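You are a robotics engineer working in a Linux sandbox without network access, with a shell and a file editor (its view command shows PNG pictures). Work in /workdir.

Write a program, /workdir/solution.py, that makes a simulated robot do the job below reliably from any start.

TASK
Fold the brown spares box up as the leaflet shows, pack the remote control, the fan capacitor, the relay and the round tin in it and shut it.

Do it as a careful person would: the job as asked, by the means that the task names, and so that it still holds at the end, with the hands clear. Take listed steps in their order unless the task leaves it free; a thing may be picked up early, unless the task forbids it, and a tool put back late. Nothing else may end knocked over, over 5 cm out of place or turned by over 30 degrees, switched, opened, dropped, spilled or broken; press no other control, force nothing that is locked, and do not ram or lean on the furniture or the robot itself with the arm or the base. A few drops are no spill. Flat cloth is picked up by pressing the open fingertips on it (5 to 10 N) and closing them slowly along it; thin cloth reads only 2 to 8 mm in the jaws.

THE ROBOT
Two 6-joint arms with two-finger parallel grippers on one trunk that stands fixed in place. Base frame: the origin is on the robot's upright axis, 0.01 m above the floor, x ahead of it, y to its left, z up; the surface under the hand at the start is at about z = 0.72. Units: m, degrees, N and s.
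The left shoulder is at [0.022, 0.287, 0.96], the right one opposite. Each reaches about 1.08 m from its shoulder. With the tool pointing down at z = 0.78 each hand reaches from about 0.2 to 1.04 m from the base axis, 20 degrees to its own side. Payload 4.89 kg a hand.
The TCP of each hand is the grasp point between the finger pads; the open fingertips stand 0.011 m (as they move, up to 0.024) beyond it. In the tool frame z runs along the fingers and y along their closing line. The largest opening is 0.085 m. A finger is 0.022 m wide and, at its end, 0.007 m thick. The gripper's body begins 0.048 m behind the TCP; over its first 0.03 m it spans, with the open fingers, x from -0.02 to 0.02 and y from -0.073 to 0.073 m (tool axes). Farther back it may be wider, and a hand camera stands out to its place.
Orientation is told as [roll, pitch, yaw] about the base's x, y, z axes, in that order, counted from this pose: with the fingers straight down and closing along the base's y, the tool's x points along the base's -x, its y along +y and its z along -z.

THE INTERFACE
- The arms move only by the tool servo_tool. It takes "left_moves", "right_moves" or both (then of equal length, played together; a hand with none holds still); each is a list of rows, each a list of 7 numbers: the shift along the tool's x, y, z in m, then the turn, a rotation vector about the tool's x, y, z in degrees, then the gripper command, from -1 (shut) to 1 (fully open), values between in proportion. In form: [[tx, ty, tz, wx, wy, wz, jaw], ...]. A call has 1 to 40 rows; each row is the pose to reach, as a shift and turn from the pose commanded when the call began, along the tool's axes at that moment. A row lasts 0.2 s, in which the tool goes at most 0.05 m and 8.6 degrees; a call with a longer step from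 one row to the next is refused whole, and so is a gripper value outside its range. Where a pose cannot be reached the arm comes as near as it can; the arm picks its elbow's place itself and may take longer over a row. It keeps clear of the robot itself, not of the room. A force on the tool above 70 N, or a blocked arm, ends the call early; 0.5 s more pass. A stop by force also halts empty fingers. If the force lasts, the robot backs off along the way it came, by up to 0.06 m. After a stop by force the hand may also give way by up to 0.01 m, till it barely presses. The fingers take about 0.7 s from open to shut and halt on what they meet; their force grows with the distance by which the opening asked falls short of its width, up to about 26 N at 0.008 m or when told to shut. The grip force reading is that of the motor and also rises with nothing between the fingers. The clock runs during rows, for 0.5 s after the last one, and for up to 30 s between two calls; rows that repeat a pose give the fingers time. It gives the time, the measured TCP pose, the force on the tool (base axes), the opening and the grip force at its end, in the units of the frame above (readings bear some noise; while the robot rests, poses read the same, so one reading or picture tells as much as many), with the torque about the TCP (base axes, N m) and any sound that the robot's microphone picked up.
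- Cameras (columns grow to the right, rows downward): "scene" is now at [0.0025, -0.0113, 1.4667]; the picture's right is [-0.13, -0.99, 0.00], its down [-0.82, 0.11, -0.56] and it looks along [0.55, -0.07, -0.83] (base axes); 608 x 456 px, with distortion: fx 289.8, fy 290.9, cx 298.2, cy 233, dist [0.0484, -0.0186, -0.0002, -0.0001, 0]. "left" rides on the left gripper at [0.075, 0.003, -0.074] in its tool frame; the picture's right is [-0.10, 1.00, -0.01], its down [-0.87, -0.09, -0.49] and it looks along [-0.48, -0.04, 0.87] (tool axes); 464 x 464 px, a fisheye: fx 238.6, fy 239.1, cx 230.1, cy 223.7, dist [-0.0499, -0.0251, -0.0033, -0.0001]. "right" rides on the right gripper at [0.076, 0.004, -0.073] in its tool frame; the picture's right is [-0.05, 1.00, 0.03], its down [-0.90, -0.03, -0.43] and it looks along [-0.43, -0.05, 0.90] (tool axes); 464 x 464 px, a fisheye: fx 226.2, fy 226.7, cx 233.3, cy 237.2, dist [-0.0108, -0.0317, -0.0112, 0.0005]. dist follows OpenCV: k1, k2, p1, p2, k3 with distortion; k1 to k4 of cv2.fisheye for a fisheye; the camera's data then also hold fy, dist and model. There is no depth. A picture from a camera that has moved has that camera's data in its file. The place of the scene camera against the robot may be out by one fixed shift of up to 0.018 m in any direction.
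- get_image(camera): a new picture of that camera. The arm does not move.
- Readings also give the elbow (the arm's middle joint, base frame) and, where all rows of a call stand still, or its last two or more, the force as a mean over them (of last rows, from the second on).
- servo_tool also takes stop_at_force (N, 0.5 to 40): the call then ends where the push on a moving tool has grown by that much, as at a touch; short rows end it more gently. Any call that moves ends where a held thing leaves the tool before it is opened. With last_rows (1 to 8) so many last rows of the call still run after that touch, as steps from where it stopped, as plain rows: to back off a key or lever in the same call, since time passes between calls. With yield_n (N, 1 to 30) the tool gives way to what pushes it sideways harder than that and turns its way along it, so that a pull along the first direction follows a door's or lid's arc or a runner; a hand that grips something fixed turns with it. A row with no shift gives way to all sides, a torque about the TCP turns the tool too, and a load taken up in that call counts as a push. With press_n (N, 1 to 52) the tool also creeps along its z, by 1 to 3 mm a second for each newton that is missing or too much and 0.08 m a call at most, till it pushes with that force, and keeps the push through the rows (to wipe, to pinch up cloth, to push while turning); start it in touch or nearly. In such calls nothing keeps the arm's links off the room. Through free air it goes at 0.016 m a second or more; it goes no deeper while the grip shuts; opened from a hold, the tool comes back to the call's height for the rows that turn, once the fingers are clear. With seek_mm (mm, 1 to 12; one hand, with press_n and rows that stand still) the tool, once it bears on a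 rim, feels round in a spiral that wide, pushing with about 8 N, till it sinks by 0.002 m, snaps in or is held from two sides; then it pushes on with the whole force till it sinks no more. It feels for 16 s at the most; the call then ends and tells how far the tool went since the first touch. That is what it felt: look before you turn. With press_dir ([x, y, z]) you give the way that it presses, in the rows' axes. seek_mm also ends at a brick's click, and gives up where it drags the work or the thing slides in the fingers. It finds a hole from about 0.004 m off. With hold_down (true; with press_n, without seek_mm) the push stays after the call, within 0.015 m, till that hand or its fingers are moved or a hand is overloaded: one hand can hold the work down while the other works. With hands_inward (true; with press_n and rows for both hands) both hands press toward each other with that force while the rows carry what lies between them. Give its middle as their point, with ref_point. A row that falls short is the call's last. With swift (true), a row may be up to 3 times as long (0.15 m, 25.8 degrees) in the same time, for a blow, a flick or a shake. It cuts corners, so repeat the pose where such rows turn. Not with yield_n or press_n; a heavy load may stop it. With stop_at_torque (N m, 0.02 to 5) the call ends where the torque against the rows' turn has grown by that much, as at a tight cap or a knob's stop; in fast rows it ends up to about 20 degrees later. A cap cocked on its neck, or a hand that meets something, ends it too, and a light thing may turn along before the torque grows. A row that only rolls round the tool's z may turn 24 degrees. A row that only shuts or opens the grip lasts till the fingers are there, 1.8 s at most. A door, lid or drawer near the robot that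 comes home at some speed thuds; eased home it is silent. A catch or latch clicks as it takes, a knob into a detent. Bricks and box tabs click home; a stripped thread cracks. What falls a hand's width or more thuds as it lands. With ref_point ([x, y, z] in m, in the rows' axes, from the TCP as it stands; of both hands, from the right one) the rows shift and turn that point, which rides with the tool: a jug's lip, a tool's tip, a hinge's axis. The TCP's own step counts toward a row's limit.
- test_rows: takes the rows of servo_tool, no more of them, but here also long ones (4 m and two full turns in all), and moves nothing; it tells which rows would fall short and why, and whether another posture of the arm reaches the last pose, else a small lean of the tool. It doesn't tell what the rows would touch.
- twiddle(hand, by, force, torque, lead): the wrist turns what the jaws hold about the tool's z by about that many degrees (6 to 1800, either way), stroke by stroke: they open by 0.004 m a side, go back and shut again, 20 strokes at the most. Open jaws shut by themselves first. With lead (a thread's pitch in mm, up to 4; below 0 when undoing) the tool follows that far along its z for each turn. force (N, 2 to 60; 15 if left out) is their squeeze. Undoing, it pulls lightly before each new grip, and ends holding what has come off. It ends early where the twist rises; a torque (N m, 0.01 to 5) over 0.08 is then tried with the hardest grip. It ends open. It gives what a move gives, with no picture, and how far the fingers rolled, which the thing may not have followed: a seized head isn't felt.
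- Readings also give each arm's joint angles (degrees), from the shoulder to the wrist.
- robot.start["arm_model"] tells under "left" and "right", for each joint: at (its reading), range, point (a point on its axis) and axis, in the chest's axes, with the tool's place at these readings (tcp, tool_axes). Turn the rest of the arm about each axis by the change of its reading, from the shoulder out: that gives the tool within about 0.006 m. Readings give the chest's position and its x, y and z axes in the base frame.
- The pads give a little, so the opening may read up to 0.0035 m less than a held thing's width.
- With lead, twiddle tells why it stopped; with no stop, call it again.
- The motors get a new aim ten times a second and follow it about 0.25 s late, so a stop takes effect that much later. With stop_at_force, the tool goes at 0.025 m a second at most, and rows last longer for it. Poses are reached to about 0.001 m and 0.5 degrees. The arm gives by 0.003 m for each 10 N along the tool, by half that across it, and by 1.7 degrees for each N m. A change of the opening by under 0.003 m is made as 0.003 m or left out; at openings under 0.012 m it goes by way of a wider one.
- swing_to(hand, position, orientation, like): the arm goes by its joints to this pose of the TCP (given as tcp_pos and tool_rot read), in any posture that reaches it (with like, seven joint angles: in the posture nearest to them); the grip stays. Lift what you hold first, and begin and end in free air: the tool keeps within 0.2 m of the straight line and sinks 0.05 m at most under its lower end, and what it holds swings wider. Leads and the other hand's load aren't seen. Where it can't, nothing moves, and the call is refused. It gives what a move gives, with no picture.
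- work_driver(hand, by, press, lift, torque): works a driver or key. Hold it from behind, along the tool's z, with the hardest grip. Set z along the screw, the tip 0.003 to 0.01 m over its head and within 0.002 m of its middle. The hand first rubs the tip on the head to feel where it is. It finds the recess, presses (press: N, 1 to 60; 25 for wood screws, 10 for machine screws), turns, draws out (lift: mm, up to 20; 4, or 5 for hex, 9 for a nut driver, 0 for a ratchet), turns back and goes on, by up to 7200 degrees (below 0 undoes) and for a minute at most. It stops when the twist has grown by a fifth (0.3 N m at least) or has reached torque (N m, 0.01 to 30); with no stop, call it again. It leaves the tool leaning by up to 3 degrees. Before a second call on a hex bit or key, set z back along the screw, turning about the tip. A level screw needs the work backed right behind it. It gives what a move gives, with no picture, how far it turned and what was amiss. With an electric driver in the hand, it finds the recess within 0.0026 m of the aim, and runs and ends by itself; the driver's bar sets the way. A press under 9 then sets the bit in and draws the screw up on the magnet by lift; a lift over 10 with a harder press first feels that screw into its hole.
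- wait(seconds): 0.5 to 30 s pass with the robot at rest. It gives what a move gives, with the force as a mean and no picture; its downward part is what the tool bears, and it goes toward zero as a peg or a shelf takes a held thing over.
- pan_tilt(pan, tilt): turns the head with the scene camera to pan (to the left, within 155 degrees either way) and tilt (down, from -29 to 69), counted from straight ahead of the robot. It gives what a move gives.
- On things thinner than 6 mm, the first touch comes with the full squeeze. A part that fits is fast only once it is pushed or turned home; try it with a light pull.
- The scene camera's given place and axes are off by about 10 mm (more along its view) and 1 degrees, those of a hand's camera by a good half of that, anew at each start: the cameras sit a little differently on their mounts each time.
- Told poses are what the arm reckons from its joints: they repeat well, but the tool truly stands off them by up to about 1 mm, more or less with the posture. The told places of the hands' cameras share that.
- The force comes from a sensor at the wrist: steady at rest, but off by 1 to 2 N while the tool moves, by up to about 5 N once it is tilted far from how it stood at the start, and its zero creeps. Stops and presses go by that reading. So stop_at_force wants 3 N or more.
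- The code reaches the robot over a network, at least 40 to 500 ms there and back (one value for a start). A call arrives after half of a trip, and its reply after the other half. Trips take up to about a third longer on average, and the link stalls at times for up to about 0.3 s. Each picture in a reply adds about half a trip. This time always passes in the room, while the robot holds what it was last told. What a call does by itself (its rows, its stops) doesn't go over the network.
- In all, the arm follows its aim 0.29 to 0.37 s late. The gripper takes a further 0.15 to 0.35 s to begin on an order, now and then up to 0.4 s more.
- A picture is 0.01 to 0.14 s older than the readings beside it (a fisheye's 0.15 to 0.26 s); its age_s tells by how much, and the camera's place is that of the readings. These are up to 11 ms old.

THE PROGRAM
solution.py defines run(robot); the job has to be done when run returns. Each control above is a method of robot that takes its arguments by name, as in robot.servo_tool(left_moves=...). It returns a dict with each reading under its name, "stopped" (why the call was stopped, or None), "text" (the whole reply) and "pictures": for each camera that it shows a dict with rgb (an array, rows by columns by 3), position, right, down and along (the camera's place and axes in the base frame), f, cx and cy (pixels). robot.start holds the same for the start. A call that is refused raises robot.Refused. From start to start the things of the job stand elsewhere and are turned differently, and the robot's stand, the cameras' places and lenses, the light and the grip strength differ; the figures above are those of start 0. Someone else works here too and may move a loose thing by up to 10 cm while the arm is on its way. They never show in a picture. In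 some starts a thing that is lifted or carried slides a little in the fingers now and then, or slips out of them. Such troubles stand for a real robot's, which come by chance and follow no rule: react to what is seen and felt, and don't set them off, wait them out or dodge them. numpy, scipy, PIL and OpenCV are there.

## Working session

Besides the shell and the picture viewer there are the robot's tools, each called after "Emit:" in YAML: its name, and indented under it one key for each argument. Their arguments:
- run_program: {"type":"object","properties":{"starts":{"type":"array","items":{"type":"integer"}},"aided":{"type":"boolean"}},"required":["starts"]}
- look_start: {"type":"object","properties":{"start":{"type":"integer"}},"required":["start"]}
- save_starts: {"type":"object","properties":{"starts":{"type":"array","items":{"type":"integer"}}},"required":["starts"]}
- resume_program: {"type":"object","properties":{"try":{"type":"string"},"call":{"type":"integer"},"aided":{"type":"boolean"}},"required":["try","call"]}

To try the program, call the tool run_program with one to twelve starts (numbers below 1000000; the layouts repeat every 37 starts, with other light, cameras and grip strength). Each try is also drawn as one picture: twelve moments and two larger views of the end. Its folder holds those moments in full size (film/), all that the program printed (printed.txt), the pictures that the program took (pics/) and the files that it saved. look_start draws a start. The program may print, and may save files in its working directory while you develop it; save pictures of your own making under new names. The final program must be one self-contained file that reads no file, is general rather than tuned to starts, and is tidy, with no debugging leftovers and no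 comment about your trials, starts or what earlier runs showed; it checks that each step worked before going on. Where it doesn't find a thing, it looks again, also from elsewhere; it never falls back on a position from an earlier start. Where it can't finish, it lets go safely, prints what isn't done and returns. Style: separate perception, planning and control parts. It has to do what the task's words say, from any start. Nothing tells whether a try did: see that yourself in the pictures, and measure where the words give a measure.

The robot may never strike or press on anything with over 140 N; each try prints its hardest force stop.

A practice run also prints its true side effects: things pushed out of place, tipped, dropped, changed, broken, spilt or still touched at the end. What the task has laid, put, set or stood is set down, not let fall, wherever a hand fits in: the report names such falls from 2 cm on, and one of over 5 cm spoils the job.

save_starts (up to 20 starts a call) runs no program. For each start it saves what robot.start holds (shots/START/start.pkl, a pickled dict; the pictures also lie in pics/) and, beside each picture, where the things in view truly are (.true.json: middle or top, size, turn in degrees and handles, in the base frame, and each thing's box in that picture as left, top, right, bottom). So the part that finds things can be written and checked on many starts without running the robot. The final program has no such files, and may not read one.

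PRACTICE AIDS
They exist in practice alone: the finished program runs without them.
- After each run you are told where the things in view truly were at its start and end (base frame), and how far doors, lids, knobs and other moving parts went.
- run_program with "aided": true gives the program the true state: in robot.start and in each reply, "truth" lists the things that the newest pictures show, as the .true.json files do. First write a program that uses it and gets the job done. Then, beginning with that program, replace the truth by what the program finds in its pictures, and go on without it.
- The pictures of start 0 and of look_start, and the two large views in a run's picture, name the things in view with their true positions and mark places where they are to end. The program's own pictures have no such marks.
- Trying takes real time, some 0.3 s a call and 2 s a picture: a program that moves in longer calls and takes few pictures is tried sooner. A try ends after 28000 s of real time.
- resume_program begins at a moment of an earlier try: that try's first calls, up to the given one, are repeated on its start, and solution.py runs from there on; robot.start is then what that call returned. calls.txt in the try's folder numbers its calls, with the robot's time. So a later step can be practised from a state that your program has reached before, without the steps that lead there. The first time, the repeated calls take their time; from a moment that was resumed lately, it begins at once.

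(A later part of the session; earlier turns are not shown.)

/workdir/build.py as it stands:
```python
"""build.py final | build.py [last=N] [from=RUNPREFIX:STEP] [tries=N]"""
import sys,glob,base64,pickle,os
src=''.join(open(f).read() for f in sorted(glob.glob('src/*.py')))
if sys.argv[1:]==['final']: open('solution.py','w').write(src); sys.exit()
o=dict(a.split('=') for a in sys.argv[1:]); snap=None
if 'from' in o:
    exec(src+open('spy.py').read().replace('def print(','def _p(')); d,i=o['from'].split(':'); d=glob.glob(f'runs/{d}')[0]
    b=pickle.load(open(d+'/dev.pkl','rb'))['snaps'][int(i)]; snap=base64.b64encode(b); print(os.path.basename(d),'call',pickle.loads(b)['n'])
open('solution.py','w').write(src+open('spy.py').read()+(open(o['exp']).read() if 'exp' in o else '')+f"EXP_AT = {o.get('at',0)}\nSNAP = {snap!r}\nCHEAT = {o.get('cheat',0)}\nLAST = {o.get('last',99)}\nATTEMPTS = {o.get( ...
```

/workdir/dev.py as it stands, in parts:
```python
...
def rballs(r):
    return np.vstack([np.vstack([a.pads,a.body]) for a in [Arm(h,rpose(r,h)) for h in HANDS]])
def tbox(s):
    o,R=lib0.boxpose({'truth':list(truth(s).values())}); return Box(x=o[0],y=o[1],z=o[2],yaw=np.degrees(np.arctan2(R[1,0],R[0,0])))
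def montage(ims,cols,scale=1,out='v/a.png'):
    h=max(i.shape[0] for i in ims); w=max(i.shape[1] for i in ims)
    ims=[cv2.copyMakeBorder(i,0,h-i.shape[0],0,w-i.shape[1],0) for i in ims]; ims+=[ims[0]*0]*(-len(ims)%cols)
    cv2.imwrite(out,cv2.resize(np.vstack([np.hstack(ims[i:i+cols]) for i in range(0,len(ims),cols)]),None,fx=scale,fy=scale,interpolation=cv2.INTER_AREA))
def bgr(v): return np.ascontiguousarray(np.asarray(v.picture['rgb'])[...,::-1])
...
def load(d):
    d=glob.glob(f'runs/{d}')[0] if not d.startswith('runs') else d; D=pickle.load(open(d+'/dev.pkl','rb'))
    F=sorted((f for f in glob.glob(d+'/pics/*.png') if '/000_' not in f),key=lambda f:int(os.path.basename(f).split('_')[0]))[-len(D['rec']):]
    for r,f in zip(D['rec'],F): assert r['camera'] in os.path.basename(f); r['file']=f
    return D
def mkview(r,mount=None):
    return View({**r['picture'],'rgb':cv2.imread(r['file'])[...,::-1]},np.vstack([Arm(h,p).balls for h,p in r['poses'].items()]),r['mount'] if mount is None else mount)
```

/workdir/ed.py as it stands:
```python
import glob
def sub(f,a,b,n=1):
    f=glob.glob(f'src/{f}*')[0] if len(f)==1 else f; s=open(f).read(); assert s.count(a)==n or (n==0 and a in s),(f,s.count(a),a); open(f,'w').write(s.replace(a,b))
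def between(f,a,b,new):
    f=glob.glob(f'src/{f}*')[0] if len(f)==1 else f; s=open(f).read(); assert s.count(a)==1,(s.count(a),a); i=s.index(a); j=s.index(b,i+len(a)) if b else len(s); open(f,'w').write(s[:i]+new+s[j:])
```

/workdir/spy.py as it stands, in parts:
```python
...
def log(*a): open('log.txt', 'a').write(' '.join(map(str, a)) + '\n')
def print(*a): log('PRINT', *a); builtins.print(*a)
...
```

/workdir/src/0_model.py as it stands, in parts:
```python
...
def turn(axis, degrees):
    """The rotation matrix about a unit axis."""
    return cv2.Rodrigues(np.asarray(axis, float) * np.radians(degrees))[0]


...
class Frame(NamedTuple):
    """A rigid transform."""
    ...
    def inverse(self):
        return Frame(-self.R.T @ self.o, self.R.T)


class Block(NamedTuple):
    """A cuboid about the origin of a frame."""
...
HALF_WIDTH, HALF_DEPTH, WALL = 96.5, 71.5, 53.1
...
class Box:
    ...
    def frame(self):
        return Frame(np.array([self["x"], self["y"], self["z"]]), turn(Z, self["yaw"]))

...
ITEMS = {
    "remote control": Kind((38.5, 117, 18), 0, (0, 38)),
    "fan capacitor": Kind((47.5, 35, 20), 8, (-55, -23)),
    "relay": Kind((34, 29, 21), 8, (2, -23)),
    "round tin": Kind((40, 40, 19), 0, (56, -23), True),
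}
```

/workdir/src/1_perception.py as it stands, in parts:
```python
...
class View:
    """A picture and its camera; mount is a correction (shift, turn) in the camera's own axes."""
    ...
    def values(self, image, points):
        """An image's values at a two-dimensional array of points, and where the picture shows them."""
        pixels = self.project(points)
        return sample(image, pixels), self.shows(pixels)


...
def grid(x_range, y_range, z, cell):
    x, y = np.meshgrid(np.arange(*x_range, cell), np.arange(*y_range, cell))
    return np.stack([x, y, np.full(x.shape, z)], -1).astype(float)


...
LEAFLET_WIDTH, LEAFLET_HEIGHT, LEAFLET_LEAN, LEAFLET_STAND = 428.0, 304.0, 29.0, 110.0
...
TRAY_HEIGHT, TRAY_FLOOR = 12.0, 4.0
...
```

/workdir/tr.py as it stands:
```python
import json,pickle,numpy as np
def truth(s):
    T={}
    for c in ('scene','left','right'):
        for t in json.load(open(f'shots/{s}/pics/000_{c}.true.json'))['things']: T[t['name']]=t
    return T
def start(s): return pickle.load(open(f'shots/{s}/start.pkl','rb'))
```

View /workdir/v/a.png

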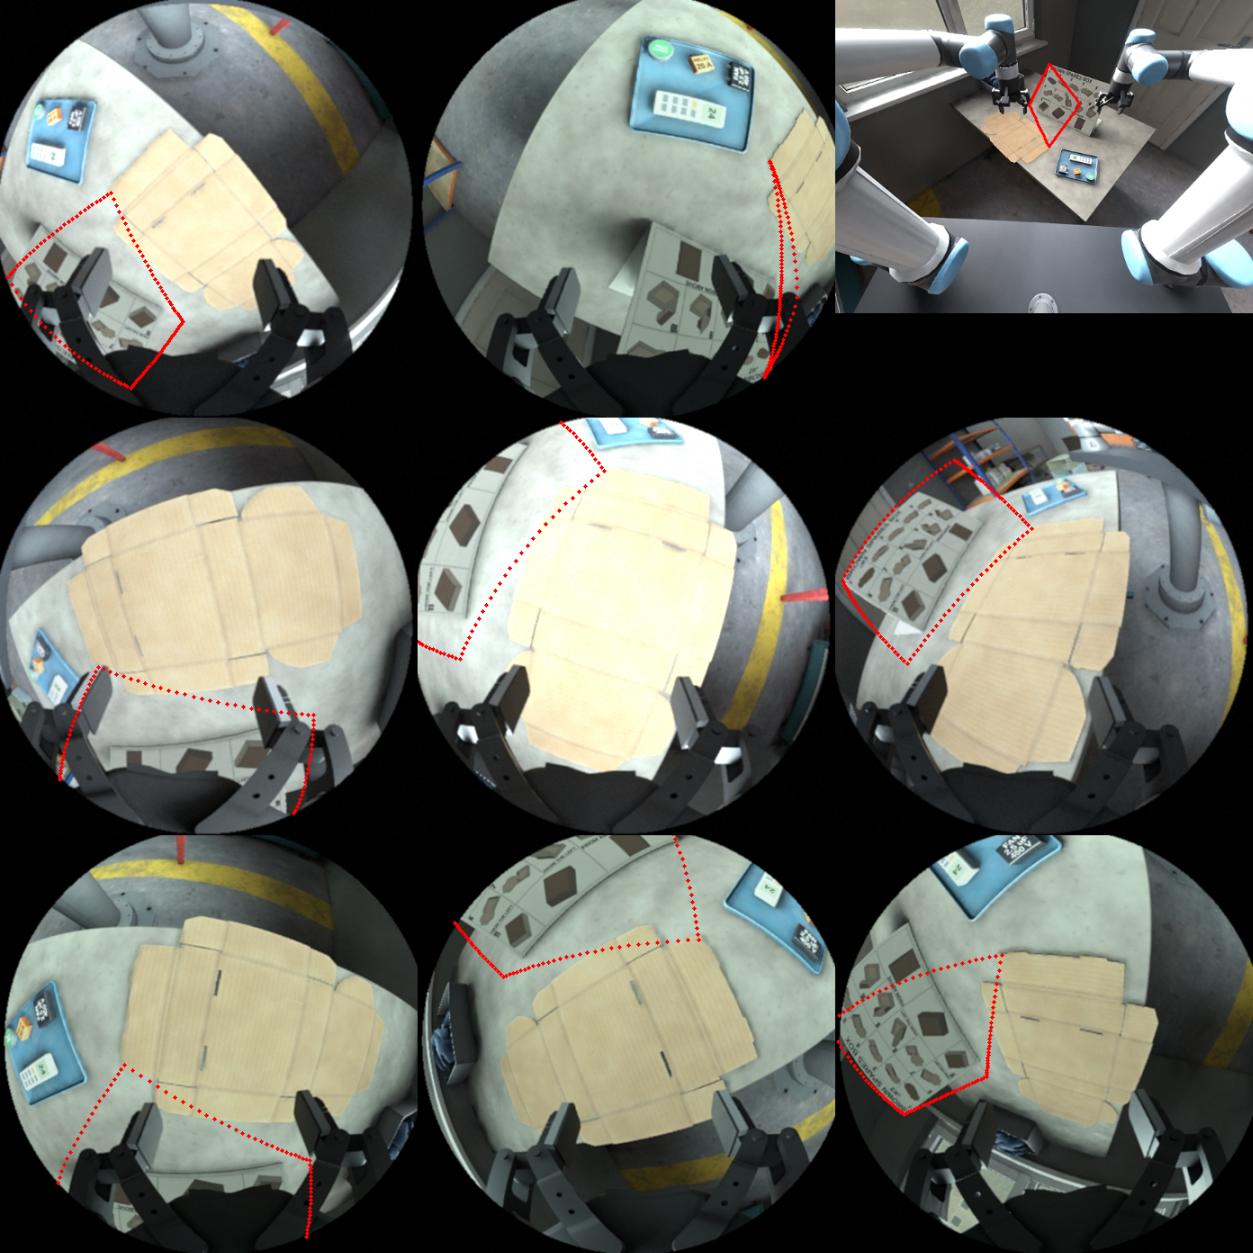

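```bash
cd /workdir && cat > t8.py <<'E'
from dev import *
ims=[]
for n in ('059_start15','059_start61','059_start55','059_start19'):
    D=load(n); R=[r for r in D['rec'] if r['step']==0]; job=pickle.loads(D['snaps'][1]); pl=job['job']['planner']; box=job['job']['box']
    views=[mkview(r,job['mounts'][r['camera']]) for r in R]; L=pl.obstacles[0]
    g=grid((-250,250),(-190,190),0,2); P=L.frame(np.stack([g[...,2]-55,-g[...,0],-g[...,1]],-1))
    for i in (2,5,8): ims.append(views[i].values(bgr(views[i]),P)[0])
montage(ims,3,1.4)
E
python3 t8.py
```

```text
(no output)
```

View /workdir/v/a.png

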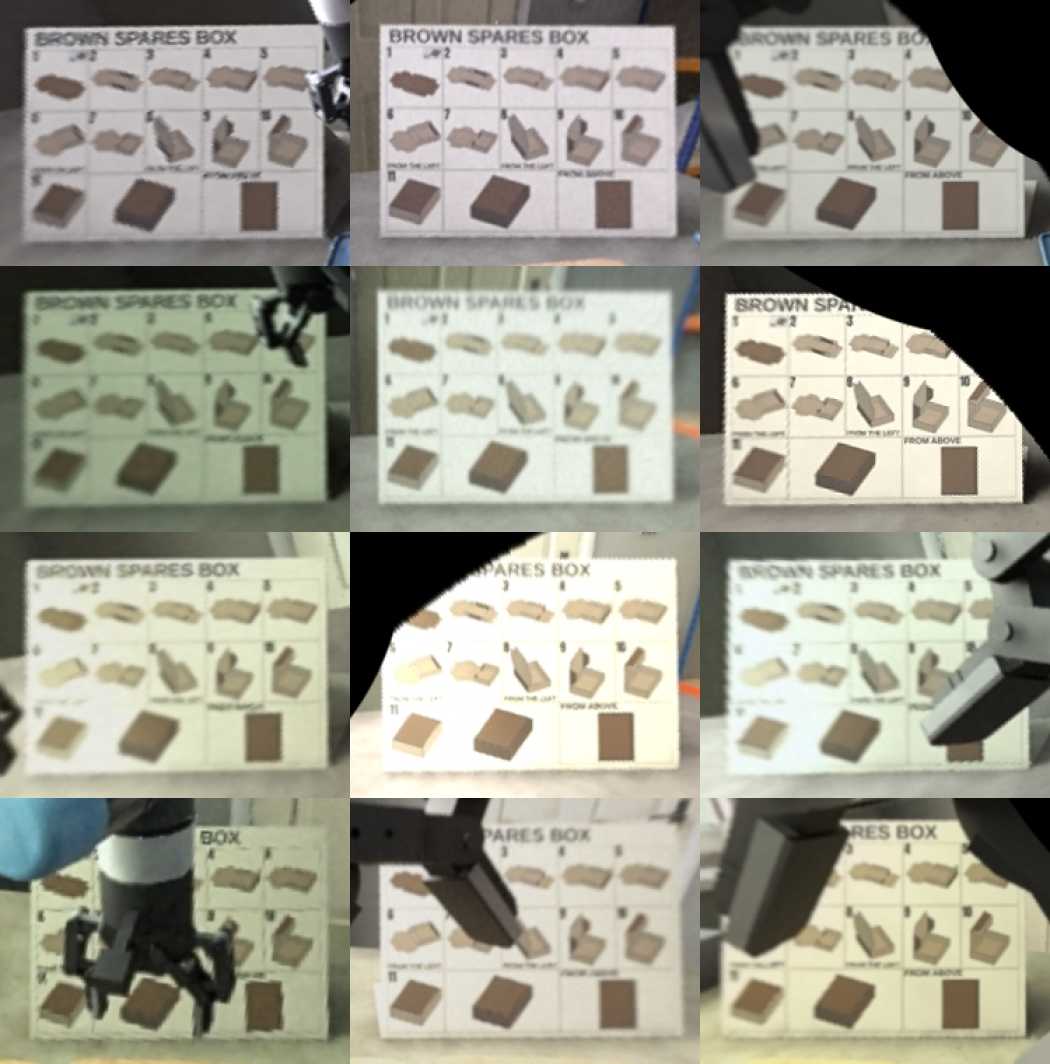

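```bash
cd /workdir && cp src/1_perception.py v/old_perception.py && python3 - <<'E'
from ed import *
between('1','LEAFLET_WIDTH, LEAFLET_HEIGHT, LEAFLET_LEAN','TRAY_HEIGHT, TRAY_FLOOR','''LEAFLET_SIZE, LEAFLET_LEAN = np.array([110.0, 428.0, 304.0]), 29.0
DRAWINGS = np.array([(0, y, z) for z, row in ((228, range(-164, 165, 82)), (138, range(-164, 165, 82)),
                                              (49, (-123, 41, 164))) for y in row])


def find_leaflet(views, box):
    """The block that holds the leaflet, a sheet with rows of drawings that leans back on its stand."""
    def scores(feet, R):
        total = 0.0
        for view, corner in itertools.product(views, itertools.product([0], (-40, 40), (-30, 30))):
            (paper, seen), (drawing, also_seen) = (
                view.values(view.rgb[..., 2], feet + (DRAWINGS + share * np.array(corner)) @ R.T) for share in (1, 0.35))
            total = total + (np.clip(np.log((paper + 8) / (drawing + 8)), -0.3, 0.3) * seen * also_seen).sum(1)
        return total

    foot, yaw = box.frame((250, 0, 0)), box["yaw"]
    for cell, span, yaw_span in ((15, 300, 70), (4, 20, 6)):
        feet = foot + grid((-span, span + 1), (-span, span + 1), 0, cell).reshape(-1, 1, 3)
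        feet = feet[box.frame.inverse()(feet[:, 0])[:, 0] > HALF_WIDTH]
        yaws = yaw + np.arange(-yaw_span, yaw_span + 1, cell / 3)
        table = np.array([scores(feet, turn(Z, yaw) @ turn(Y, LEAFLET_LEAN)) for yaw in yaws])
        yaw, foot = yaws[table.max(1).argmax()], feet[table.max(0).argmax(), 0]
    R = turn(Z, yaw) @ turn(Y, LEAFLET_LEAN)
    return Block(Frame(foot + R @ (LEAFLET_SIZE * (0.5, 0, 0.5)), R), LEAFLET_SIZE)


''')
E
cat > t9.py <<'E'
from dev import *
from multiprocessing import Pool
SC=pickle.load(open('scenes.pkl','rb'))
def cmp(L,O): return O.inverse()(L.frame.o).round()[:2].tolist(),round(np.degrees(np.arcsin(np.cross(O.R[:,1],L.frame.R[:,1])[2])))
def f(n):
    if isinstance(n,str):
        D=load(n); R=[r for r in D['rec'] if r['step']==0]; job=pickle.loads(D['snaps'][1]); pl=job['job']['planner']; box=job['job']['box']
        return n[-7:],*cmp(find_leaflet([mkview(r,job['mounts'][r['camera']]) for r in R],box),pl.obstacles[0].frame)
    r=start(n); b=tbox(n); views=[View(r['pictures'][c],rballs(r),np.zeros(6)) for c in ('left','scene','right')]
    return n,*cmp(find_leaflet(views,b),Frame(*SC[n][0]))
with Pool(2) as p: print(*p.map(f,sorted(glob.glob('runs/059*'))+list(range(37)),1))
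E
time python3 t9.py
```

```text
('start15', [-2.0, -4.0], 0) ('start19', [-4.0, -4.0], -3) ('start20', [4.0, 5.0], -4) ('start21', [-55.0, -74.0], 33) ('start31', [-0.0, 2.0], -2) ('start35', [5.0, 2.0], -1) ('start42', [-1.0, 3.0], 1) ('start55', [2.0, -4.0], -4) ('start59', [-4.0, 4.0], 0) ('start61', [1.0, 4.0], 0) (0, [-5.0, -5.0], -1) (1, [-5.0, -6.0], -3) (2, [8.0, 17.0], 1) (3, [16.0, -7.0], -4) (4, [-18.0, -10.0], -2) (5, [12.0, 14.0], -1) (6, [-9.0, -8.0], 0) (7, [-11.0, -148.0], 14) (8, [-19.0, -174.0], -1) (9, [19.0, 6.0], -6) (10, [35.0, 70.0], 3) (11, [21.0, -6.0], 0) (12, [-33.0, -11.0], -1) (13, [33.0, 16.0], 1) (14, [-25.0, -161.0], 3) (15, [16.0, 24.0], -4) (16, [36.0, 45.0], 0) (17, [60.0, 68.0], 1) (18, [6.0, 25.0], 0) (19, [82.0, 199.0], -56) (20, [-1.0, -0.0], 0) (21, [-170.0, 350.0], 56) (22, [18.0, 34.0], 3) (23, [9.0, 14.0], -3) (24, [2.0, 21.0], -2) (25, [-5.0, 48.0], 1) (26, [13.0, 8.0], 0) (27, [4.0, 14.0], 1) (28, [9.0, -4.0], -2) (29, [16.0, 24.0], 0) (30, [20.0, 17.0], -2) (31, [-17.0, -137.0], 0) (32, [-2.0, 8.0], 0) (33, [20.0, 9.0], 3) (34, [-13.0, -15.0], -3) (35, [-37.0, -33.0], -5) (36, [-8.0, -0.0], -1)
real	0m42.442s
user	1m21.879s
sys	0m1.226s
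```

```bash
cd /workdir && python3 - <<'E'
from ed import *
between('1','def find_leaflet','    foot, yaw = box.frame((250','''def find_leaflet(views, box):
    """The block that holds the leaflet, a white sheet with rows of drawings that leans back on its stand."""
    corners = np.array(list(itertools.product([0], (-40, 40), (-30, 30))))[:, None]
    along, edge = (np.arange(8) - 3.5) / 8, np.full(8, 0.5)
    rim = np.c_[np.zeros(32), np.r_[along, along, edge, -edge], np.r_[edge, -edge, along, along]]
    lighter, darker = (np.vstack([*(DRAWINGS + share * corners), rim * (LEAFLET_SIZE + beyond) + Z * LEAFLET_SIZE / 2])
                       for share, beyond in ((1, -20), (0.35, 20)))

    def scores(feet, R):
        total = 0.0
        for view in views:
            (light, seen), (dark, also_seen) = (view.values(view.rgb[..., 2], feet + points @ R.T)
                                                for points in (lighter, darker))
            total = total + (np.clip(np.log((light + 8) / (dark + 8)), -0.1, 0.3) * seen * also_seen).sum(1)
        return total

''')
E
sed -i "s/^    return n,\*cmp(find_leaflet(views,b)/    fit(b,views[:2],{},[v.mount for v in views[:2]],(20,12,6,3))\n&/" t9.py; time python3 t9.py
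```

```text
('start15', [-1.0, 1.0], 0) ('start19', [0.0, 1.0], -1) ('start20', [5.0, 3.0], -3) ('start21', [-52.0, -72.0], 33) ('start31', [0.0, 5.0], -1) ('start35', [5.0, 2.0], -1) ('start42', [-1.0, 3.0], 1) ('start55', [0.0, 0.0], 0) ('start59', [-4.0, 4.0], 0) ('start61', [1.0, 4.0], 0) (0, [-1.0, -0.0], 0) (1, [5.0, 6.0], 1) (2, [-2.0, 4.0], 0) (3, [3.0, 6.0], -1) (4, [0.0, 4.0], -1) (5, [2.0, 8.0], 0) (6, [5.0, 7.0], -1) (7, [-7.0, -8.0], 0) (8, [-7.0, -3.0], -2) (9, [0.0, 2.0], -1) (10, [-5.0, -3.0], 1) (11, [-1.0, 3.0], 1) (12, [-5.0, -4.0], -1) (13, [-1.0, 2.0], 1) (14, [-0.0, 5.0], 0) (15, [-0.0, -1.0], 0) (16, [7.0, 7.0], -1) (17, [-1.0, 4.0], 1) (18, [2.0, 1.0], -1) (19, [84.0, 187.0], -64) (20, [1.0, -4.0], 0) (21, [-189.0, 341.0], 62) (22, [-1.0, -0.0], 0) (23, [-3.0, 5.0], -1) (24, [-3.0, 2.0], 0) (25, [-6.0, -4.0], -1) (26, [-1.0, -1.0], 1) (27, [-0.0, 6.0], 0) (28, [1.0, -0.0], -1) (29, [5.0, 9.0], 0) (30, [-0.0, -3.0], -1) (31, [0.0, 5.0], -1) (32, [-0.0, -3.0], -1) (33, [-3.0, -1.0], -1) (34, [-6.0, -7.0], -2) (35, [-1.0, -1.0], 0) (36, [-3.0, 2.0], 0)
real	0m55.754s
user	1m47.955s
sys	0m1.119s
```

```bash
cd /workdir && cat > t10.py <<'E'
from dev import *
SC=pickle.load(open('scenes.pkl','rb'))
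for n in (19,21):
    D=load(f'059_start{n}'); R=[r for r in D['rec'] if r['step']==0]; job=pickle.loads(D['snaps'][1]); box=job['job']['box']
    L=find_leaflet([mkview(r,job['mounts'][r['camera']]) for r in R],box)
    G=find_leaflet([mkview(r,np.zeros(6)) for r in R[:3]],R[3]['belief'])
    print(n,[box.frame.inverse()(o).round() for o in (L.frame.o,G.frame.o,SC[n][0][0])])
    SC[n]=(tuple(L.frame),)+SC[n][1:]
pickle.dump(SC,open('scenes.pkl','wb'))
E
python3 t10.py; ./S 059_start55 | tail -12; python3 - <<'E'
from dev import *
D=load('059_start55'); r=D['rec'][-1]; b=r['belief']; print(b.frame.o,b['yaw'])
for k in list(ITEMS)+['blue picking tray']: print(k,r['T'][k]['centre'],r['T'][k]['yaw'])
E
```

```text
19 [array([324.,  -5., 106.]), array([308.,  -9., 134.]), array([ 444., -186.,  108.])]
21 [array([414., -52., 106.]), array([455., -28.,  97.]), array([ 284., -425.,  107.])]
STEP 0 find the blank call=0 t=0/0
  32 R(-45.6 -249.6 175.0)w84.7F(-0.8 -2.9 -0.7) 
 END True err(0.3 1.3 0.1 -0.2) 
# tray (2.9 1.7 -0.0 234.0 195.5 185.0 223.0 13.0)
[371.5 467.8 732. ] -19.006424065565806
remote control [0.385, 0.503, 0.743] -109.0
fan capacitor [0.436, 0.168, 0.746] -117.0
relay [0.38, 0.129, 0.747] 130.0
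round tin [0.329, 0.095, 0.745] -54.0
blue picking tray [0.418, 0.115, 0.738] -41.0
```

```bash
cd /workdir && time SEED=1 python3 mock.py 26 11 22 21 1 2 3 19 33 10 16 34 && python3 build.py cheat=2
```

```text
26: [13 r:con:6] [14 r:cap:6] [15 r:rel:6] [16 r:tin:6] [17 slide(0,0,15)] T=820 calls=355 cpu=23
11: [2 slide(0,-20,15)] [3 slide(0,-40,0)] [13 l:con:6] [14 l:cap:6] [15 l:rel:6] [16 l:tin:6] [17 slide(0,-40,15)] T=948 calls=403 cpu=25
21: [10 slide(0,0,45)] [13 r:con:6] [14 r:cap:6] [15 r:rel:6] [16 r:tin:6] T=840 calls=362 cpu=22
22: [4 slide(0,0,15) gap-4] [5 slide(0,0,30) slide(0,0,15)] [6 slide(20,0,15)] [7 slide(20,-20,15)] [10 slide(20,-40,15)] [13 l:con:6] [14 l:cap:6] [15 l:rel:6] [16 l:tin:6] T=1017 calls=448 cpu=29
2: [10 slide(0,0,45)] [13 r:con:6] [14 r:cap:6] [15 r:rel:6] [16 l:tin:6] T=839 calls=363 cpu=23
1: [2 slide(20,0,0)] [5 slide(0,0,-15)] [10 slide(0,0,0)] [13 l:con:6] [14 l:cap:6] [15 l:rel:6] [16 l:tin:6] [17 slide(0,0,15)] T=972 calls=425 cpu=30
19: [11 slide(0,0,-15)] [13 r:con:6] [14 r:cap:6] [15 r:rel:6] [16 r:tin:6] [17 slide(0,0,15)] T=819 calls=363 cpu=24
3: [10 slide(0,0,60)] [13 r:con:6] [14 r:cap:6] [15 r:rel:5] [16 r:tin:6] T=838 calls=361 cpu=27
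33: [5 slide(0,0,30)] [6 gap-2] [10 slide(0,0,0)] [13 l:con:6] [14 l:cap:6] [15 l:rel:6] [16 l:tin:6] [17 slide(0,0,15)] T=914 calls=396 cpu=26
10: [10 slide(0,0,45)] [13 r:con:6] [14 r:cap:6] [15 r:rel:6] [16 r:tin:6] T=839 calls=360 cpu=25
16: [7 slide(0,0,15)] [10 slide(0,0,75)] [13 r:con:6] [14 r:cap:6] [15 r:rel:6] [16 r:tin:6] T=837 calls=362 cpu=25
34: [10 slide(0,0,45)] [13 r:con:6] [14 l:cap:6] [15 l:rel:6] [16 l:tin:6] [17 slide(0,0,30)] T=885 calls=377 cpu=26
real	2m33.726s
user	5m2.969s
sys	0m0.387s
```

Emit:
run_program:
  starts: [26,7,11,18,22,21,1,2,3,16]
  aided: true

```text
start 26: the program ran to its end; ended at 750 s after 353 calls; force stops 0; side effects: none; picture: runs/060_start26/film.png
truly, at the start (base frame, m): brown spares box middle [0.527, 0.258, 0.733], turned -8.0 degrees; remote control middle [0.662, -0.234, 0.745], turned 153.0 degrees; brown spares box inside top [0.527, 0.26, 0.735], turned -8.0 degrees; fan capacitor middle [0.614, -0.138, 0.745], turned -26.0 degrees; relay middle [0.597, -0.21, 0.747], turned 162.0 degrees; round tin middle [0.566, -0.252, 0.744], turned -146.0 degrees; brown spares box right front ear middle [0.636, 0.145, 0.733], turned to -0.0 degrees (shut 90.0, open 0.0); brown spares box front wall middle [0.514, 0.161, 0.733], turned to -0.0 degrees (shut 90.0, open 0.0); blue picking tray middle [0.621, -0.207, 0.737], turned -30.0 degrees; brown spares box wall top middle [0.51, 0.131, 0.733], turned to -0.0 degrees (shut 90.0, open 0.0); brown spares box right side middle [0.649, 0.242, 0.733], turned to 0.0 degrees (shut 90.0, open 0.0); brown spares box inner wall middle [0.506, 0.102, 0.733], turned to -0.0 degrees (shut 90.0, open 0.0); box leaflet middle [0.835, 0.298,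 0.864], turned -88.0 degrees; brown spares box right back ear middle [0.662, 0.338, 0.733], turned to 0.0 degrees (shut 90.0, open 0.0); brown spares box back wall middle [0.54, 0.355, 0.733], turned to -0.0 degrees (shut 90.0, open 0.0); brown spares box left front ear middle [0.392, 0.178, 0.733], turned to -0.0 degrees (shut 90.0, open 0.0)
truly, at the end (base frame, m): brown spares box middle [0.505, 0.18, 0.733], turned -9.0 degrees; remote control middle [0.662, -0.234, 0.745], turned 153.0 degrees; brown spares box inside top [0.505, 0.182, 0.735], turned -9.0 degrees; fan capacitor middle [0.614, -0.138, 0.745], turned -26.0 degrees; relay middle [0.597, -0.21, 0.747], turned 162.0 degrees; round tin middle [0.566, -0.252, 0.744], turned -146.0 degrees; brown spares box left front ear middle [0.427, 0.121, 0.761], turned to 86.0 degrees (shut 90.0, open 0.0); brown spares box inner wall middle [0.493, 0.105, 0.787], turned to 69.0 degrees (shut 90.0, open 0.0); brown spares box wall top middle [0.489, 0.079, 0.779], turned to 48.6 degrees (shut 90.0, open 0.0); brown spares box left side middle [0.409, 0.195, 0.76], turned to 88.0 degrees (shut 90.0, open 0.0); brown spares box front wall middle [0.491, 0.094, 0.755], turned to 53.4 degrees (shut 90.0, open 0.0); brown spares box right front ear middle [0.562, 0.1, 0.761], turned to 86.0 degrees (shut 90.0, open 0.0); brown spares box left back ear middle [0.418, 0.292, 0.76], turned to -11.0 degrees (shut 90.0, open 0.0); brown spares box right side middle [0.601, 0.165, 0.76], turned to 88.0 degrees (shut 90.0, open 0.0); brown spares box back wall middle [0.52, 0.277, 0.733], turned to 0.0 degrees (shut 90.0, open 0.0); brown spares box right back ear middle [0.622, 0.26, 0.76], turned to -11.0 degrees (shut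 90.0, open 0.0)
truly, parts that move: brown spares box right front ear turns from 90 (shut) to 0 (open) degrees: -0 at the start, -25 to 146.7 on the way, 86 at the end; brown spares box front wall turns from 90 (shut) to 0 (open) degrees: -0 at the start, -0 to 92.7 on the way, 53.4 at the end; brown spares box wall top turns from 90 (shut) to 0 (open) degrees: -0 at the start, -0.7 to 85.5 on the way, 48.6 at the end; brown spares box right side turns from 90 (shut) to 0 (open) degrees: 0 at the start, 0 to 145.2 on the way, 88 at the end; brown spares box inner wall turns from 90 (shut) to 0 (open) degrees: -0 at the start, -0 to 122.2 on the way, 69 at the end; brown spares box right back ear turns from 90 (shut) to 0 (open) degrees: 0 at the start, -25 to 0 on the way, -11 at the end; brown spares box back wall turns from 90 (shut) to 0 (open) degrees: -0 at the start, -2.2 to 1.8 on the way, 0 at the end; brown spares box left front ear turns from 90 (shut) to 0 (open) degrees: -0 at the start, -25.2 to 144.7 on the way, 86 at the end
roll the front wall over and lock it: the fold isn't seen to have stayed
roll the front wall over and lock it: the fold isn't seen to have stayed
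roll the front wall over and lock it: the fold isn't seen to have stayed

start 7: the program ran to its end; ended at 1104 s after 415 calls; force stops 0; side effects: none; picture: runs/060_start7/film.png
truly, at the start (base frame, m): brown spares box middle [0.446, 0.588, 0.736], turned -2.0 degrees; remote control middle [0.433, 0.22, 0.747], turned 50.0 degrees; brown spares box inside top [0.446, 0.589, 0.737], turned -2.0 degrees; fan capacitor middle [0.355, 0.193, 0.748], turned 171.0 degrees; relay middle [0.401, 0.156, 0.75], turned 140.0 degrees; round tin middle [0.464, 0.102, 0.748], turned -6.0 degrees; blue picking tray middle [0.427, 0.185, 0.74], turned 64.0 degrees; brown spares box left side middle [0.323, 0.591, 0.736], turned to 0.0 degrees (shut 90.0, open 0.0); brown spares box front wall middle [0.443, 0.489, 0.736], turned to -0.0 degrees (shut 90.0, open 0.0); brown spares box left front ear middle [0.32, 0.494, 0.736], turned to -0.0 degrees (shut 90.0, open 0.0); brown spares box wall top middle [0.442, 0.46, 0.736], turned to -0.0 degrees (shut 90.0, open 0.0); brown spares box inner wall middle [0.442, 0.43, 0.736], turned to -0.0 degrees (shut 90.0, open 0.0); brown spares box back wall middle [0.449, 0.686, 0.736], turned to -0.0 degrees (shut 90.0, open 0.0); brown spares box left back ear middle [0.326, 0.689, 0.736], turned to 0.0 degrees (shut 90.0, open 0.0); brown spares box right side middle [0.569, 0.584, 0.736], turned to 0.0 degrees (shut 90.0, open 0.0); brown spares box right front ear middle [0.566, 0.487, 0.736], turned to -0.0 degrees (shut 90.0, open 0.0)
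truly, at the end (base frame, m): brown spares box middle [0.488, 0.472, 0.736], turned 41.0 degrees; remote control middle [0.433, 0.22, 0.747], turned 50.0 degrees; brown spares box inside top [0.487, 0.473, 0.737], turned 41.0 degrees; fan capacitor middle [0.355, 0.193, 0.748], turned 171.0 degrees; relay middle [0.401, 0.156, 0.75], turned 140.0 degrees; round tin middle [0.464, 0.102, 0.748], turned -6.0 degrees; brown spares box inner wall middle [0.539, 0.414, 0.791], turned to 56.6 degrees (shut 90.0, open 0.0); brown spares box wall top middle [0.556, 0.395, 0.781], turned to 55.5 degrees (shut 90.0, open 0.0); brown spares box left front ear middle [0.483, 0.373, 0.764], turned to 84.7 degrees (shut 90.0, open 0.0); brown spares box front wall middle [0.546, 0.406, 0.757], turned to 52.3 degrees (shut 90.0, open 0.0); brown spares box right front ear middle [0.587, 0.464, 0.764], turned to 84.7 degrees (shut 90.0, open 0.0); brown spares box left side middle [0.414, 0.407, 0.763], turned to 86.5 degrees (shut 90.0, open 0.0); brown spares box right side middle [0.562, 0.537, 0.763], turned to 86.6 degrees (shut 90.0, open 0.0); brown spares box left back ear middle [0.346, 0.477, 0.762], turned to -10.8 degrees (shut 90.0, open 0.0); brown spares box back wall middle [0.423, 0.546, 0.736], turned to 0.0 degrees (shut 90.0, open 0.0); brown spares box right back ear middle [0.502, 0.613, 0.762], turned to -10.7 degrees (shut 90.0, open 0.0)
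truly, parts that move: brown spares box left side turns from 90 (shut) to 0 (open) degrees: 0 at the start, 0 to 145 on the way, 86.5 at the end; brown spares box front wall turns from 90 (shut) to 0 (open) degrees: -0 at the start, -0 to 91 on the way, 52.3 at the end; brown spares box left front ear turns from 90 (shut) to 0 (open) degrees: -0 at the start, -24.4 to 144.5 on the way, 84.7 at the end; brown spares box wall top turns from 90 (shut) to 0 (open) degrees: -0 at the start, -0 to 97.1 on the way, 55.5 at the end; brown spares box inner wall turns from 90 (shut) to 0 (open) degrees: -0 at the start, -0 to 96.2 on the way, 56.6 at the end; brown spares box back wall turns from 90 (shut) to 0 (open) degrees: -0 at the start, -1.5 to 1.3 on the way, 0 at the end; brown spares box left back ear turns from 90 (shut) to 0 (open) degrees: 0 at the start, -24.4 to 0 on the way, -10.8 at the end; brown spares box right side turns from 90 (shut) to 0 (open) degrees: 0 at the start, 0 to 145 on the way, 86.6 at the end
roll the front wall over and lock it: the fold isn't seen to have stayed
roll the front wall over and lock it: the fold isn't seen to have stayed
roll the front wall over and lock it: the fold isn't seen to have stayed

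start 11: the program ran to its end; ended at 1240 s after 577 calls; force stops 0; side effects: none; picture: runs/060_start11/film.png
truly, at the start (base frame, m): brown spares box middle [0.444, 0.523, 0.735], turned 15.0 degrees; remote control middle [0.447, 0.033, 0.747], turned 129.0 degrees; brown spares box inside top [0.444, 0.524, 0.737], turned 15.0 degrees; fan capacitor middle [0.459, 0.177, 0.748], turned -68.0 degrees; relay middle [0.399, 0.119, 0.749], turned 44.0 degrees; round tin middle [0.34, 0.107, 0.746], turned 94.0 degrees; brown spares box right side middle [0.563, 0.555, 0.735], turned to 0.0 degrees (shut 90.0, open 0.0); brown spares box right back ear middle [0.537, 0.649, 0.735], turned to 0.0 degrees (shut 90.0, open 0.0); brown spares box back wall middle [0.418, 0.617, 0.735], turned to -0.0 degrees (shut 90.0, open 0.0); blue picking tray middle [0.425, 0.091, 0.739], turned -54.0 degrees; brown spares box right front ear middle [0.589, 0.461, 0.735], turned to -0.0 degrees (shut 90.0, open 0.0); brown spares box front wall middle [0.47, 0.428, 0.735], turned to -0.0 degrees (shut 90.0, open 0.0); brown spares box wall top middle [0.478, 0.399, 0.735], turned to -0.0 degrees (shut 90.0, open 0.0); brown spares box right lid wing middle [0.501, 0.74, 0.735], turned to 0.0 degrees (shut 90.0, open 0.0); brown spares box lid middle [0.394, 0.707, 0.735], turned to 0.0 degrees (shut 90.0, open 0.0); brown spares box inner wall middle [0.486, 0.371, 0.735], turned to 0.0 degrees (shut 90.0, open 0.0)
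truly, at the end (base frame, m): brown spares box middle [0.451, 0.504, 0.735], turned 30.0 degrees; remote control middle [0.433, 0.538, 0.746], turned -61.0 degrees; brown spares box inside top [0.45, 0.506, 0.737], turned 30.0 degrees; fan capacitor middle [0.414, 0.458, 0.747], turned -60.0 degrees; relay middle [0.464, 0.488, 0.749], turned 119.0 degrees; round tin middle [0.51, 0.514, 0.746], turned 165.0 degrees; brown spares box wall top middle [0.485, 0.445, 0.789], turned to 85.9 degrees (shut 90.0, open 0.0); brown spares box front wall middle [0.486, 0.442, 0.762], turned to 89.5 degrees (shut 90.0, open 0.0); brown spares box inner wall middle [0.483, 0.448, 0.763], turned to 93.3 degrees (shut 90.0, open 0.0); brown spares box lid flap middle [0.481, 0.452, 0.765], turned to 86.9 degrees (shut 90.0, open 0.0); brown spares box lid middle [0.447, 0.51, 0.788], turned to 92.9 degrees (shut 90.0, open 0.0); brown spares box right lid wing middle [0.527, 0.553, 0.768], turned to 93.2 degrees (shut 90.0, open 0.0); brown spares box right side middle [0.534, 0.552, 0.762], turned to 89.4 degrees (shut 90.0, open 0.0); box leaflet middle [0.815, 0.432, 0.866], turned -75.0 degrees; brown spares box left lid wing middle [0.369, 0.462, 0.768], turned to 92.4 degrees (shut 90.0, open 0.0); brown spares box left side middle [0.367, 0.456, 0.762], turned to 89.8 degrees (shut 90.0, open 0.0)
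truly, parts that move: brown spares box right side turns from 90 (shut) to 0 (open) degrees: 0 at the start, 0 to 146.7 on the way, 89.4 at the end; brown spares box right back ear turns from 90 (shut) to 0 (open) degrees: 0 at the start, -27.9 to 157.9 on the way, 89.5 at the end; brown spares box back wall turns from 90 (shut) to 0 (open) degrees: -0 at the start, -1.6 to 90.5 on the way, 87.6 at the end; brown spares box right front ear turns from 90 (shut) to 0 (open) degrees: -0 at the start, -27.9 to 145.1 on the way, 89.6 at the end; brown spares box front wall turns from 90 (shut) to 0 (open) degrees: -0 at the start, -0 to 91.4 on the way, 89.5 at the end; brown spares box wall top turns from 90 (shut) to 0 (open) degrees: -0 at the start, -0 to 90.6 on the way, 85.9 at the end; brown spares box right lid wing turns from 90 (shut) to 0 (open) degrees: 0 at the start, 0 to 159.1 on the way, 93.2 at the end; brown spares box lid turns from 90 (shut) to 0 (open) degrees: 0 at the start, -1.4 to 92.9 on the way, 92.9 at the end

start 18: the program ran to its end; ended at 1248 s after 577 calls; force stops 0; side effects: none; picture: runs/060_start18/film.png
truly, at the start (base frame, m): brown spares box middle [0.371, 0.468, 0.733], turned -19.0 degrees; remote control middle [0.437, 0.073, 0.744], turned 128.0 degrees; brown spares box inside top [0.372, 0.47, 0.735], turned -19.0 degrees; fan capacitor middle [0.436, 0.168, 0.746], turned -117.0 degrees; relay middle [0.38, 0.129, 0.747], turned 130.0 degrees; round tin middle [0.329, 0.095, 0.745], turned -54.0 degrees; brown spares box right back ear middle [0.519, 0.52, 0.733], turned to 0.0 degrees (shut 90.0, open 0.0); brown spares box right lid wing middle [0.541, 0.615, 0.733], turned to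 0.0 degrees (shut 90.0, open 0.0); brown spares box back wall middle [0.403, 0.561, 0.733], turned to -0.0 degrees (shut 90.0, open 0.0); brown spares box right side middle [0.488, 0.428, 0.733], turned to 0.0 degrees (shut 90.0, open 0.0); brown spares box lid middle [0.434, 0.649, 0.733], turned to 0.0 degrees (shut 90.0, open 0.0); box leaflet middle [0.758, 0.492, 0.864], turned -101.0 degrees; brown spares box lid flap middle [0.463, 0.732, 0.733], turned to 0.0 degrees (shut 90.0, open 0.0); brown spares box right front ear middle [0.456, 0.336, 0.733], turned to -0.0 degrees (shut 90.0, open 0.0); brown spares box left back ear middle [0.287, 0.6, 0.733], turned to 0.0 degrees (shut 90.0, open 0.0); brown spares box left lid wing middle [0.329, 0.688, 0.733], turned to 0.0 degrees (shut 90.0, open 0.0)
truly, at the end (base frame, m): brown spares box middle [0.422, 0.424, 0.733], turned -4.0 degrees; remote control middle [0.425, 0.465, 0.743], turned -94.0 degrees; brown spares box inside top [0.422, 0.426, 0.735], turned -4.0 degrees; fan capacitor middle [0.364, 0.406, 0.744], turned -95.0 degrees; relay middle [0.421, 0.402, 0.745], turned 86.0 degrees; round tin middle [0.476, 0.399, 0.744], turned -4.0 degrees; brown spares box wall top middle [0.417, 0.356, 0.787], turned to 82.6 degrees (shut 90.0, open 0.0); brown spares box lid flap middle [0.417, 0.364, 0.764], turned to 87.4 degrees (shut 90.0, open 0.0); brown spares box inner wall middle [0.417, 0.36, 0.761], turned to 96.5 degrees (shut 90.0, open 0.0); brown spares box front wall middle [0.416, 0.353, 0.76], turned to 89.5 degrees (shut 90.0, open 0.0); brown spares box lid middle [0.422, 0.432, 0.786], turned to 92.3 degrees (shut 90.0, open 0.0); brown spares box right lid wing middle [0.514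, 0.422, 0.766], turned to 89.6 degrees (shut 90.0, open 0.0); brown spares box right side middle [0.518, 0.418, 0.76], turned to 89.7 degrees (shut 90.0, open 0.0); brown spares box right back ear middle [0.493, 0.488, 0.76], turned to 89.5 degrees (shut 90.0, open 0.0); brown spares box back wall middle [0.427, 0.497, 0.76], turned to 87.6 degrees (shut 90.0, open 0.0); brown spares box left lid wing middle [0.329, 0.435, 0.766], turned to 88.5 degrees (shut 90.0, open 0.0)
truly, parts that move: brown spares box right back ear turns from 90 (shut) to 0 (open) degrees: 0 at the start, -24.4 to 157.2 on the way, 89.5 at the end; brown spares box right lid wing turns from 90 (shut) to 0 (open) degrees: 0 at the start, 0 to 161.7 on the way, 89.6 at the end; brown spares box back wall turns from 90 (shut) to 0 (open) degrees: -0 at the start, -1.5 to 90.5 on the way, 87.6 at the end; brown spares box right side turns from 90 (shut) to 0 (open) degrees: 0 at the start, 0 to 145 on the way, 89.7 at the end; brown spares box lid turns from 90 (shut) to 0 (open) degrees: 0 at the start, -3.8 to 92.3 on the way, 92.3 at the end; brown spares box lid flap turns from 90 (shut) to 0 (open) degrees: 0 at the start, 0 to 110.9 on the way, 87.4 at the end; brown spares box right front ear turns from 90 (shut) to 0 (open) degrees: -0 at the start, -24.4 to 149 on the way, 89.6 at the end; brown spares box left back ear turns from 90 (shut) to 0 (open) degrees: 0 at the start, -23.9 to 156.5 on the way, 89.5 at the end

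start 22: the program ran to its end; ended at 1387 s after 666 calls; force stops 0; side effects: none; picture: runs/060_start22/film.png
truly, at the start (base frame, m): brown spares box middle [0.463, 0.501, 0.738], turned -21.0 degrees; remote control middle [0.516, 0.121, 0.749], turned 81.0 degrees; brown spares box inside top [0.463, 0.502, 0.739], turned -21.0 degrees; fan capacitor middle [0.629, 0.17, 0.75], turned 71.0 degrees; relay middle [0.573, 0.186, 0.751], turned 51.0 degrees; round tin middle [0.502, 0.216, 0.75], turned -73.0 degrees; brown spares box back wall middle [0.498, 0.592, 0.738], turned to -0.0 degrees (shut 90.0, open 0.0); brown spares box right back ear middle [0.612, 0.548, 0.738], turned to 0.0 degrees (shut 90.0, open 0.0); brown spares box right side middle [0.578, 0.457, 0.738], turned to 0.0 degrees (shut 90.0, open 0.0); blue picking tray middle [0.547, 0.155, 0.742], turned -111.0 degrees; brown spares box lid middle [0.531, 0.679, 0.738], turned to 0.0 degrees (shut 90.0, open 0.0); brown spares box front wall middle [0.428, 0.409, 0.738], turned to -0.0 degrees (shut 90.0, open 0.0); brown spares box right lid wing middle [0.637, 0.642, 0.738], turned to 0.0 degrees (shut 90.0, open 0.0); brown spares box left back ear middle [0.383, 0.636, 0.738], turned to 0.0 degrees (shut 90.0, open 0.0); brown spares box left side middle [0.348, 0.545, 0.738], turned to -0.0 degrees (shut 90.0, open 0.0); brown spares box right front ear middle [0.543, 0.366, 0.738], turned to -0.0 degrees (shut 90.0, open 0.0)
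truly, at the end (base frame, m): brown spares box middle [0.466, 0.452, 0.738], turned -7.0 degrees; remote control middle [0.47, 0.491, 0.748], turned 83.0 degrees; brown spares box inside top [0.466, 0.454, 0.739], turned -7.0 degrees; fan capacitor middle [0.41, 0.437, 0.749], turned 83.0 degrees; relay middle [0.466, 0.43, 0.75], turned 83.0 degrees; round tin middle [0.52, 0.423, 0.749], turned -51.0 degrees; brown spares box wall top middle [0.457, 0.384, 0.791], turned to 81.8 degrees (shut 90.0, open 0.0); brown spares box front wall middle [0.457, 0.381, 0.764], turned to 89.5 degrees (shut 90.0, open 0.0); brown spares box inner wall middle [0.458, 0.388, 0.766], turned to 97.4 degrees (shut 90.0, open 0.0); brown spares box lid flap middle [0.458, 0.392, 0.768], turned to 87.0 degrees (shut 90.0, open 0.0); blue picking tray middle [0.547, 0.155, 0.742], turned -111.0 degrees; brown spares box right lid wing middle [0.555, 0.445, 0.77], turned to 95.8 degrees (shut 90.0, open 0.0); brown spares box right side middle [0.562, 0.44, 0.764], turned to 89.4 degrees (shut 90.0, open 0.0); brown spares box lid middle [0.466, 0.459, 0.79], turned to 92.8 degrees (shut 90.0, open 0.0); brown spares box left lid wing middle [0.376, 0.467, 0.77], turned to 93.4 degrees (shut 90.0, open 0.0); brown spares box left side middle [0.369, 0.464, 0.764], turned to 89.5 degrees (shut 90.0, open 0.0)
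truly, parts that move: brown spares box back wall turns from 90 (shut) to 0 (open) degrees: -0 at the start, -1.6 to 90.5 on the way, 87.7 at the end; brown spares box right back ear turns from 90 (shut) to 0 (open) degrees: 0 at the start, -25.7 to 156.3 on the way, 89.5 at the end; brown spares box right side turns from 90 (shut) to 0 (open) degrees: 0 at the start, 0 to 145.5 on the way, 89.4 at the end; brown spares box lid turns from 90 (shut) to 0 (open) degrees: 0 at the start, -1.2 to 92.8 on the way, 92.8 at the end; brown spares box front wall turns from 90 (shut) to 0 (open) degrees: -0 at the start, -0 to 91.5 on the way, 89.5 at the end; brown spares box right lid wing turns from 90 (shut) to 0 (open) degrees: 0 at the start, 0 to 162.9 on the way, 95.8 at the end; brown spares box left back ear turns from 90 (shut) to 0 (open) degrees: 0 at the start, -22.6 to 157.8 on the way, 89.5 at the end; brown spares box left side turns from 90 (shut) to 0 (open) degrees: -0 at the start, -0 to 144.3 on the way, 89.5 at the end
fold up the back wall: the fold isn't seen to have stayed
fold up the back wall: the fold isn't seen to have stayed
pack the relay: the fingers didn't close on it

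start 21: the program ran to its end; ended at 732 s after 344 calls; force stops 0; side effects: none; picture: runs/060_start21/film.png
truly, at the start (base frame, m): brown spares box middle [0.67, 0.173, 0.736], turned -44.0 degrees; remote control middle [0.512, -0.183, 0.749], turned -14.0 degrees; brown spares box inside top [0.671, 0.174, 0.738], turned -44.0 degrees; fan capacitor middle [0.445, -0.089, 0.748], turned 167.0 degrees; relay middle [0.428, -0.156, 0.75], turned 106.0 degrees; round tin middle [0.406, -0.219, 0.748], turned 72.0 degrees; brown spares box left front ear middle [0.514, 0.189, 0.736], turned to -0.0 degrees (shut 90.0, open 0.0); blue picking tray middle [0.48, -0.162, 0.741], turned -13.0 degrees; brown spares box front wall middle [0.601, 0.103, 0.736], turned to -0.0 degrees (shut 90.0, open 0.0); brown spares box wall top middle [0.58, 0.081, 0.736], turned to -0.0 degrees (shut 90.0, open 0.0); brown spares box inner wall middle [0.56, 0.06, 0.736], turned to -0.0 degrees (shut 90.0, open 0.0); brown spares box left side middle [0.582, 0.259, 0.736], turned to -0.0 degrees (shut 90.0, open 0.0); box leaflet middle [0.901, -0.137, 0.868], turned -124.0 degrees; brown spares box right front ear middle [0.69, 0.017, 0.736], turned to -0.0 degrees (shut 90.0, open 0.0); brown spares box left back ear middle [0.651, 0.329, 0.736], turned to 0.0 degrees (shut 90.0, open 0.0); brown spares box back wall middle [0.739, 0.243, 0.736], turned to -0.0 degrees (shut 90.0, open 0.0)
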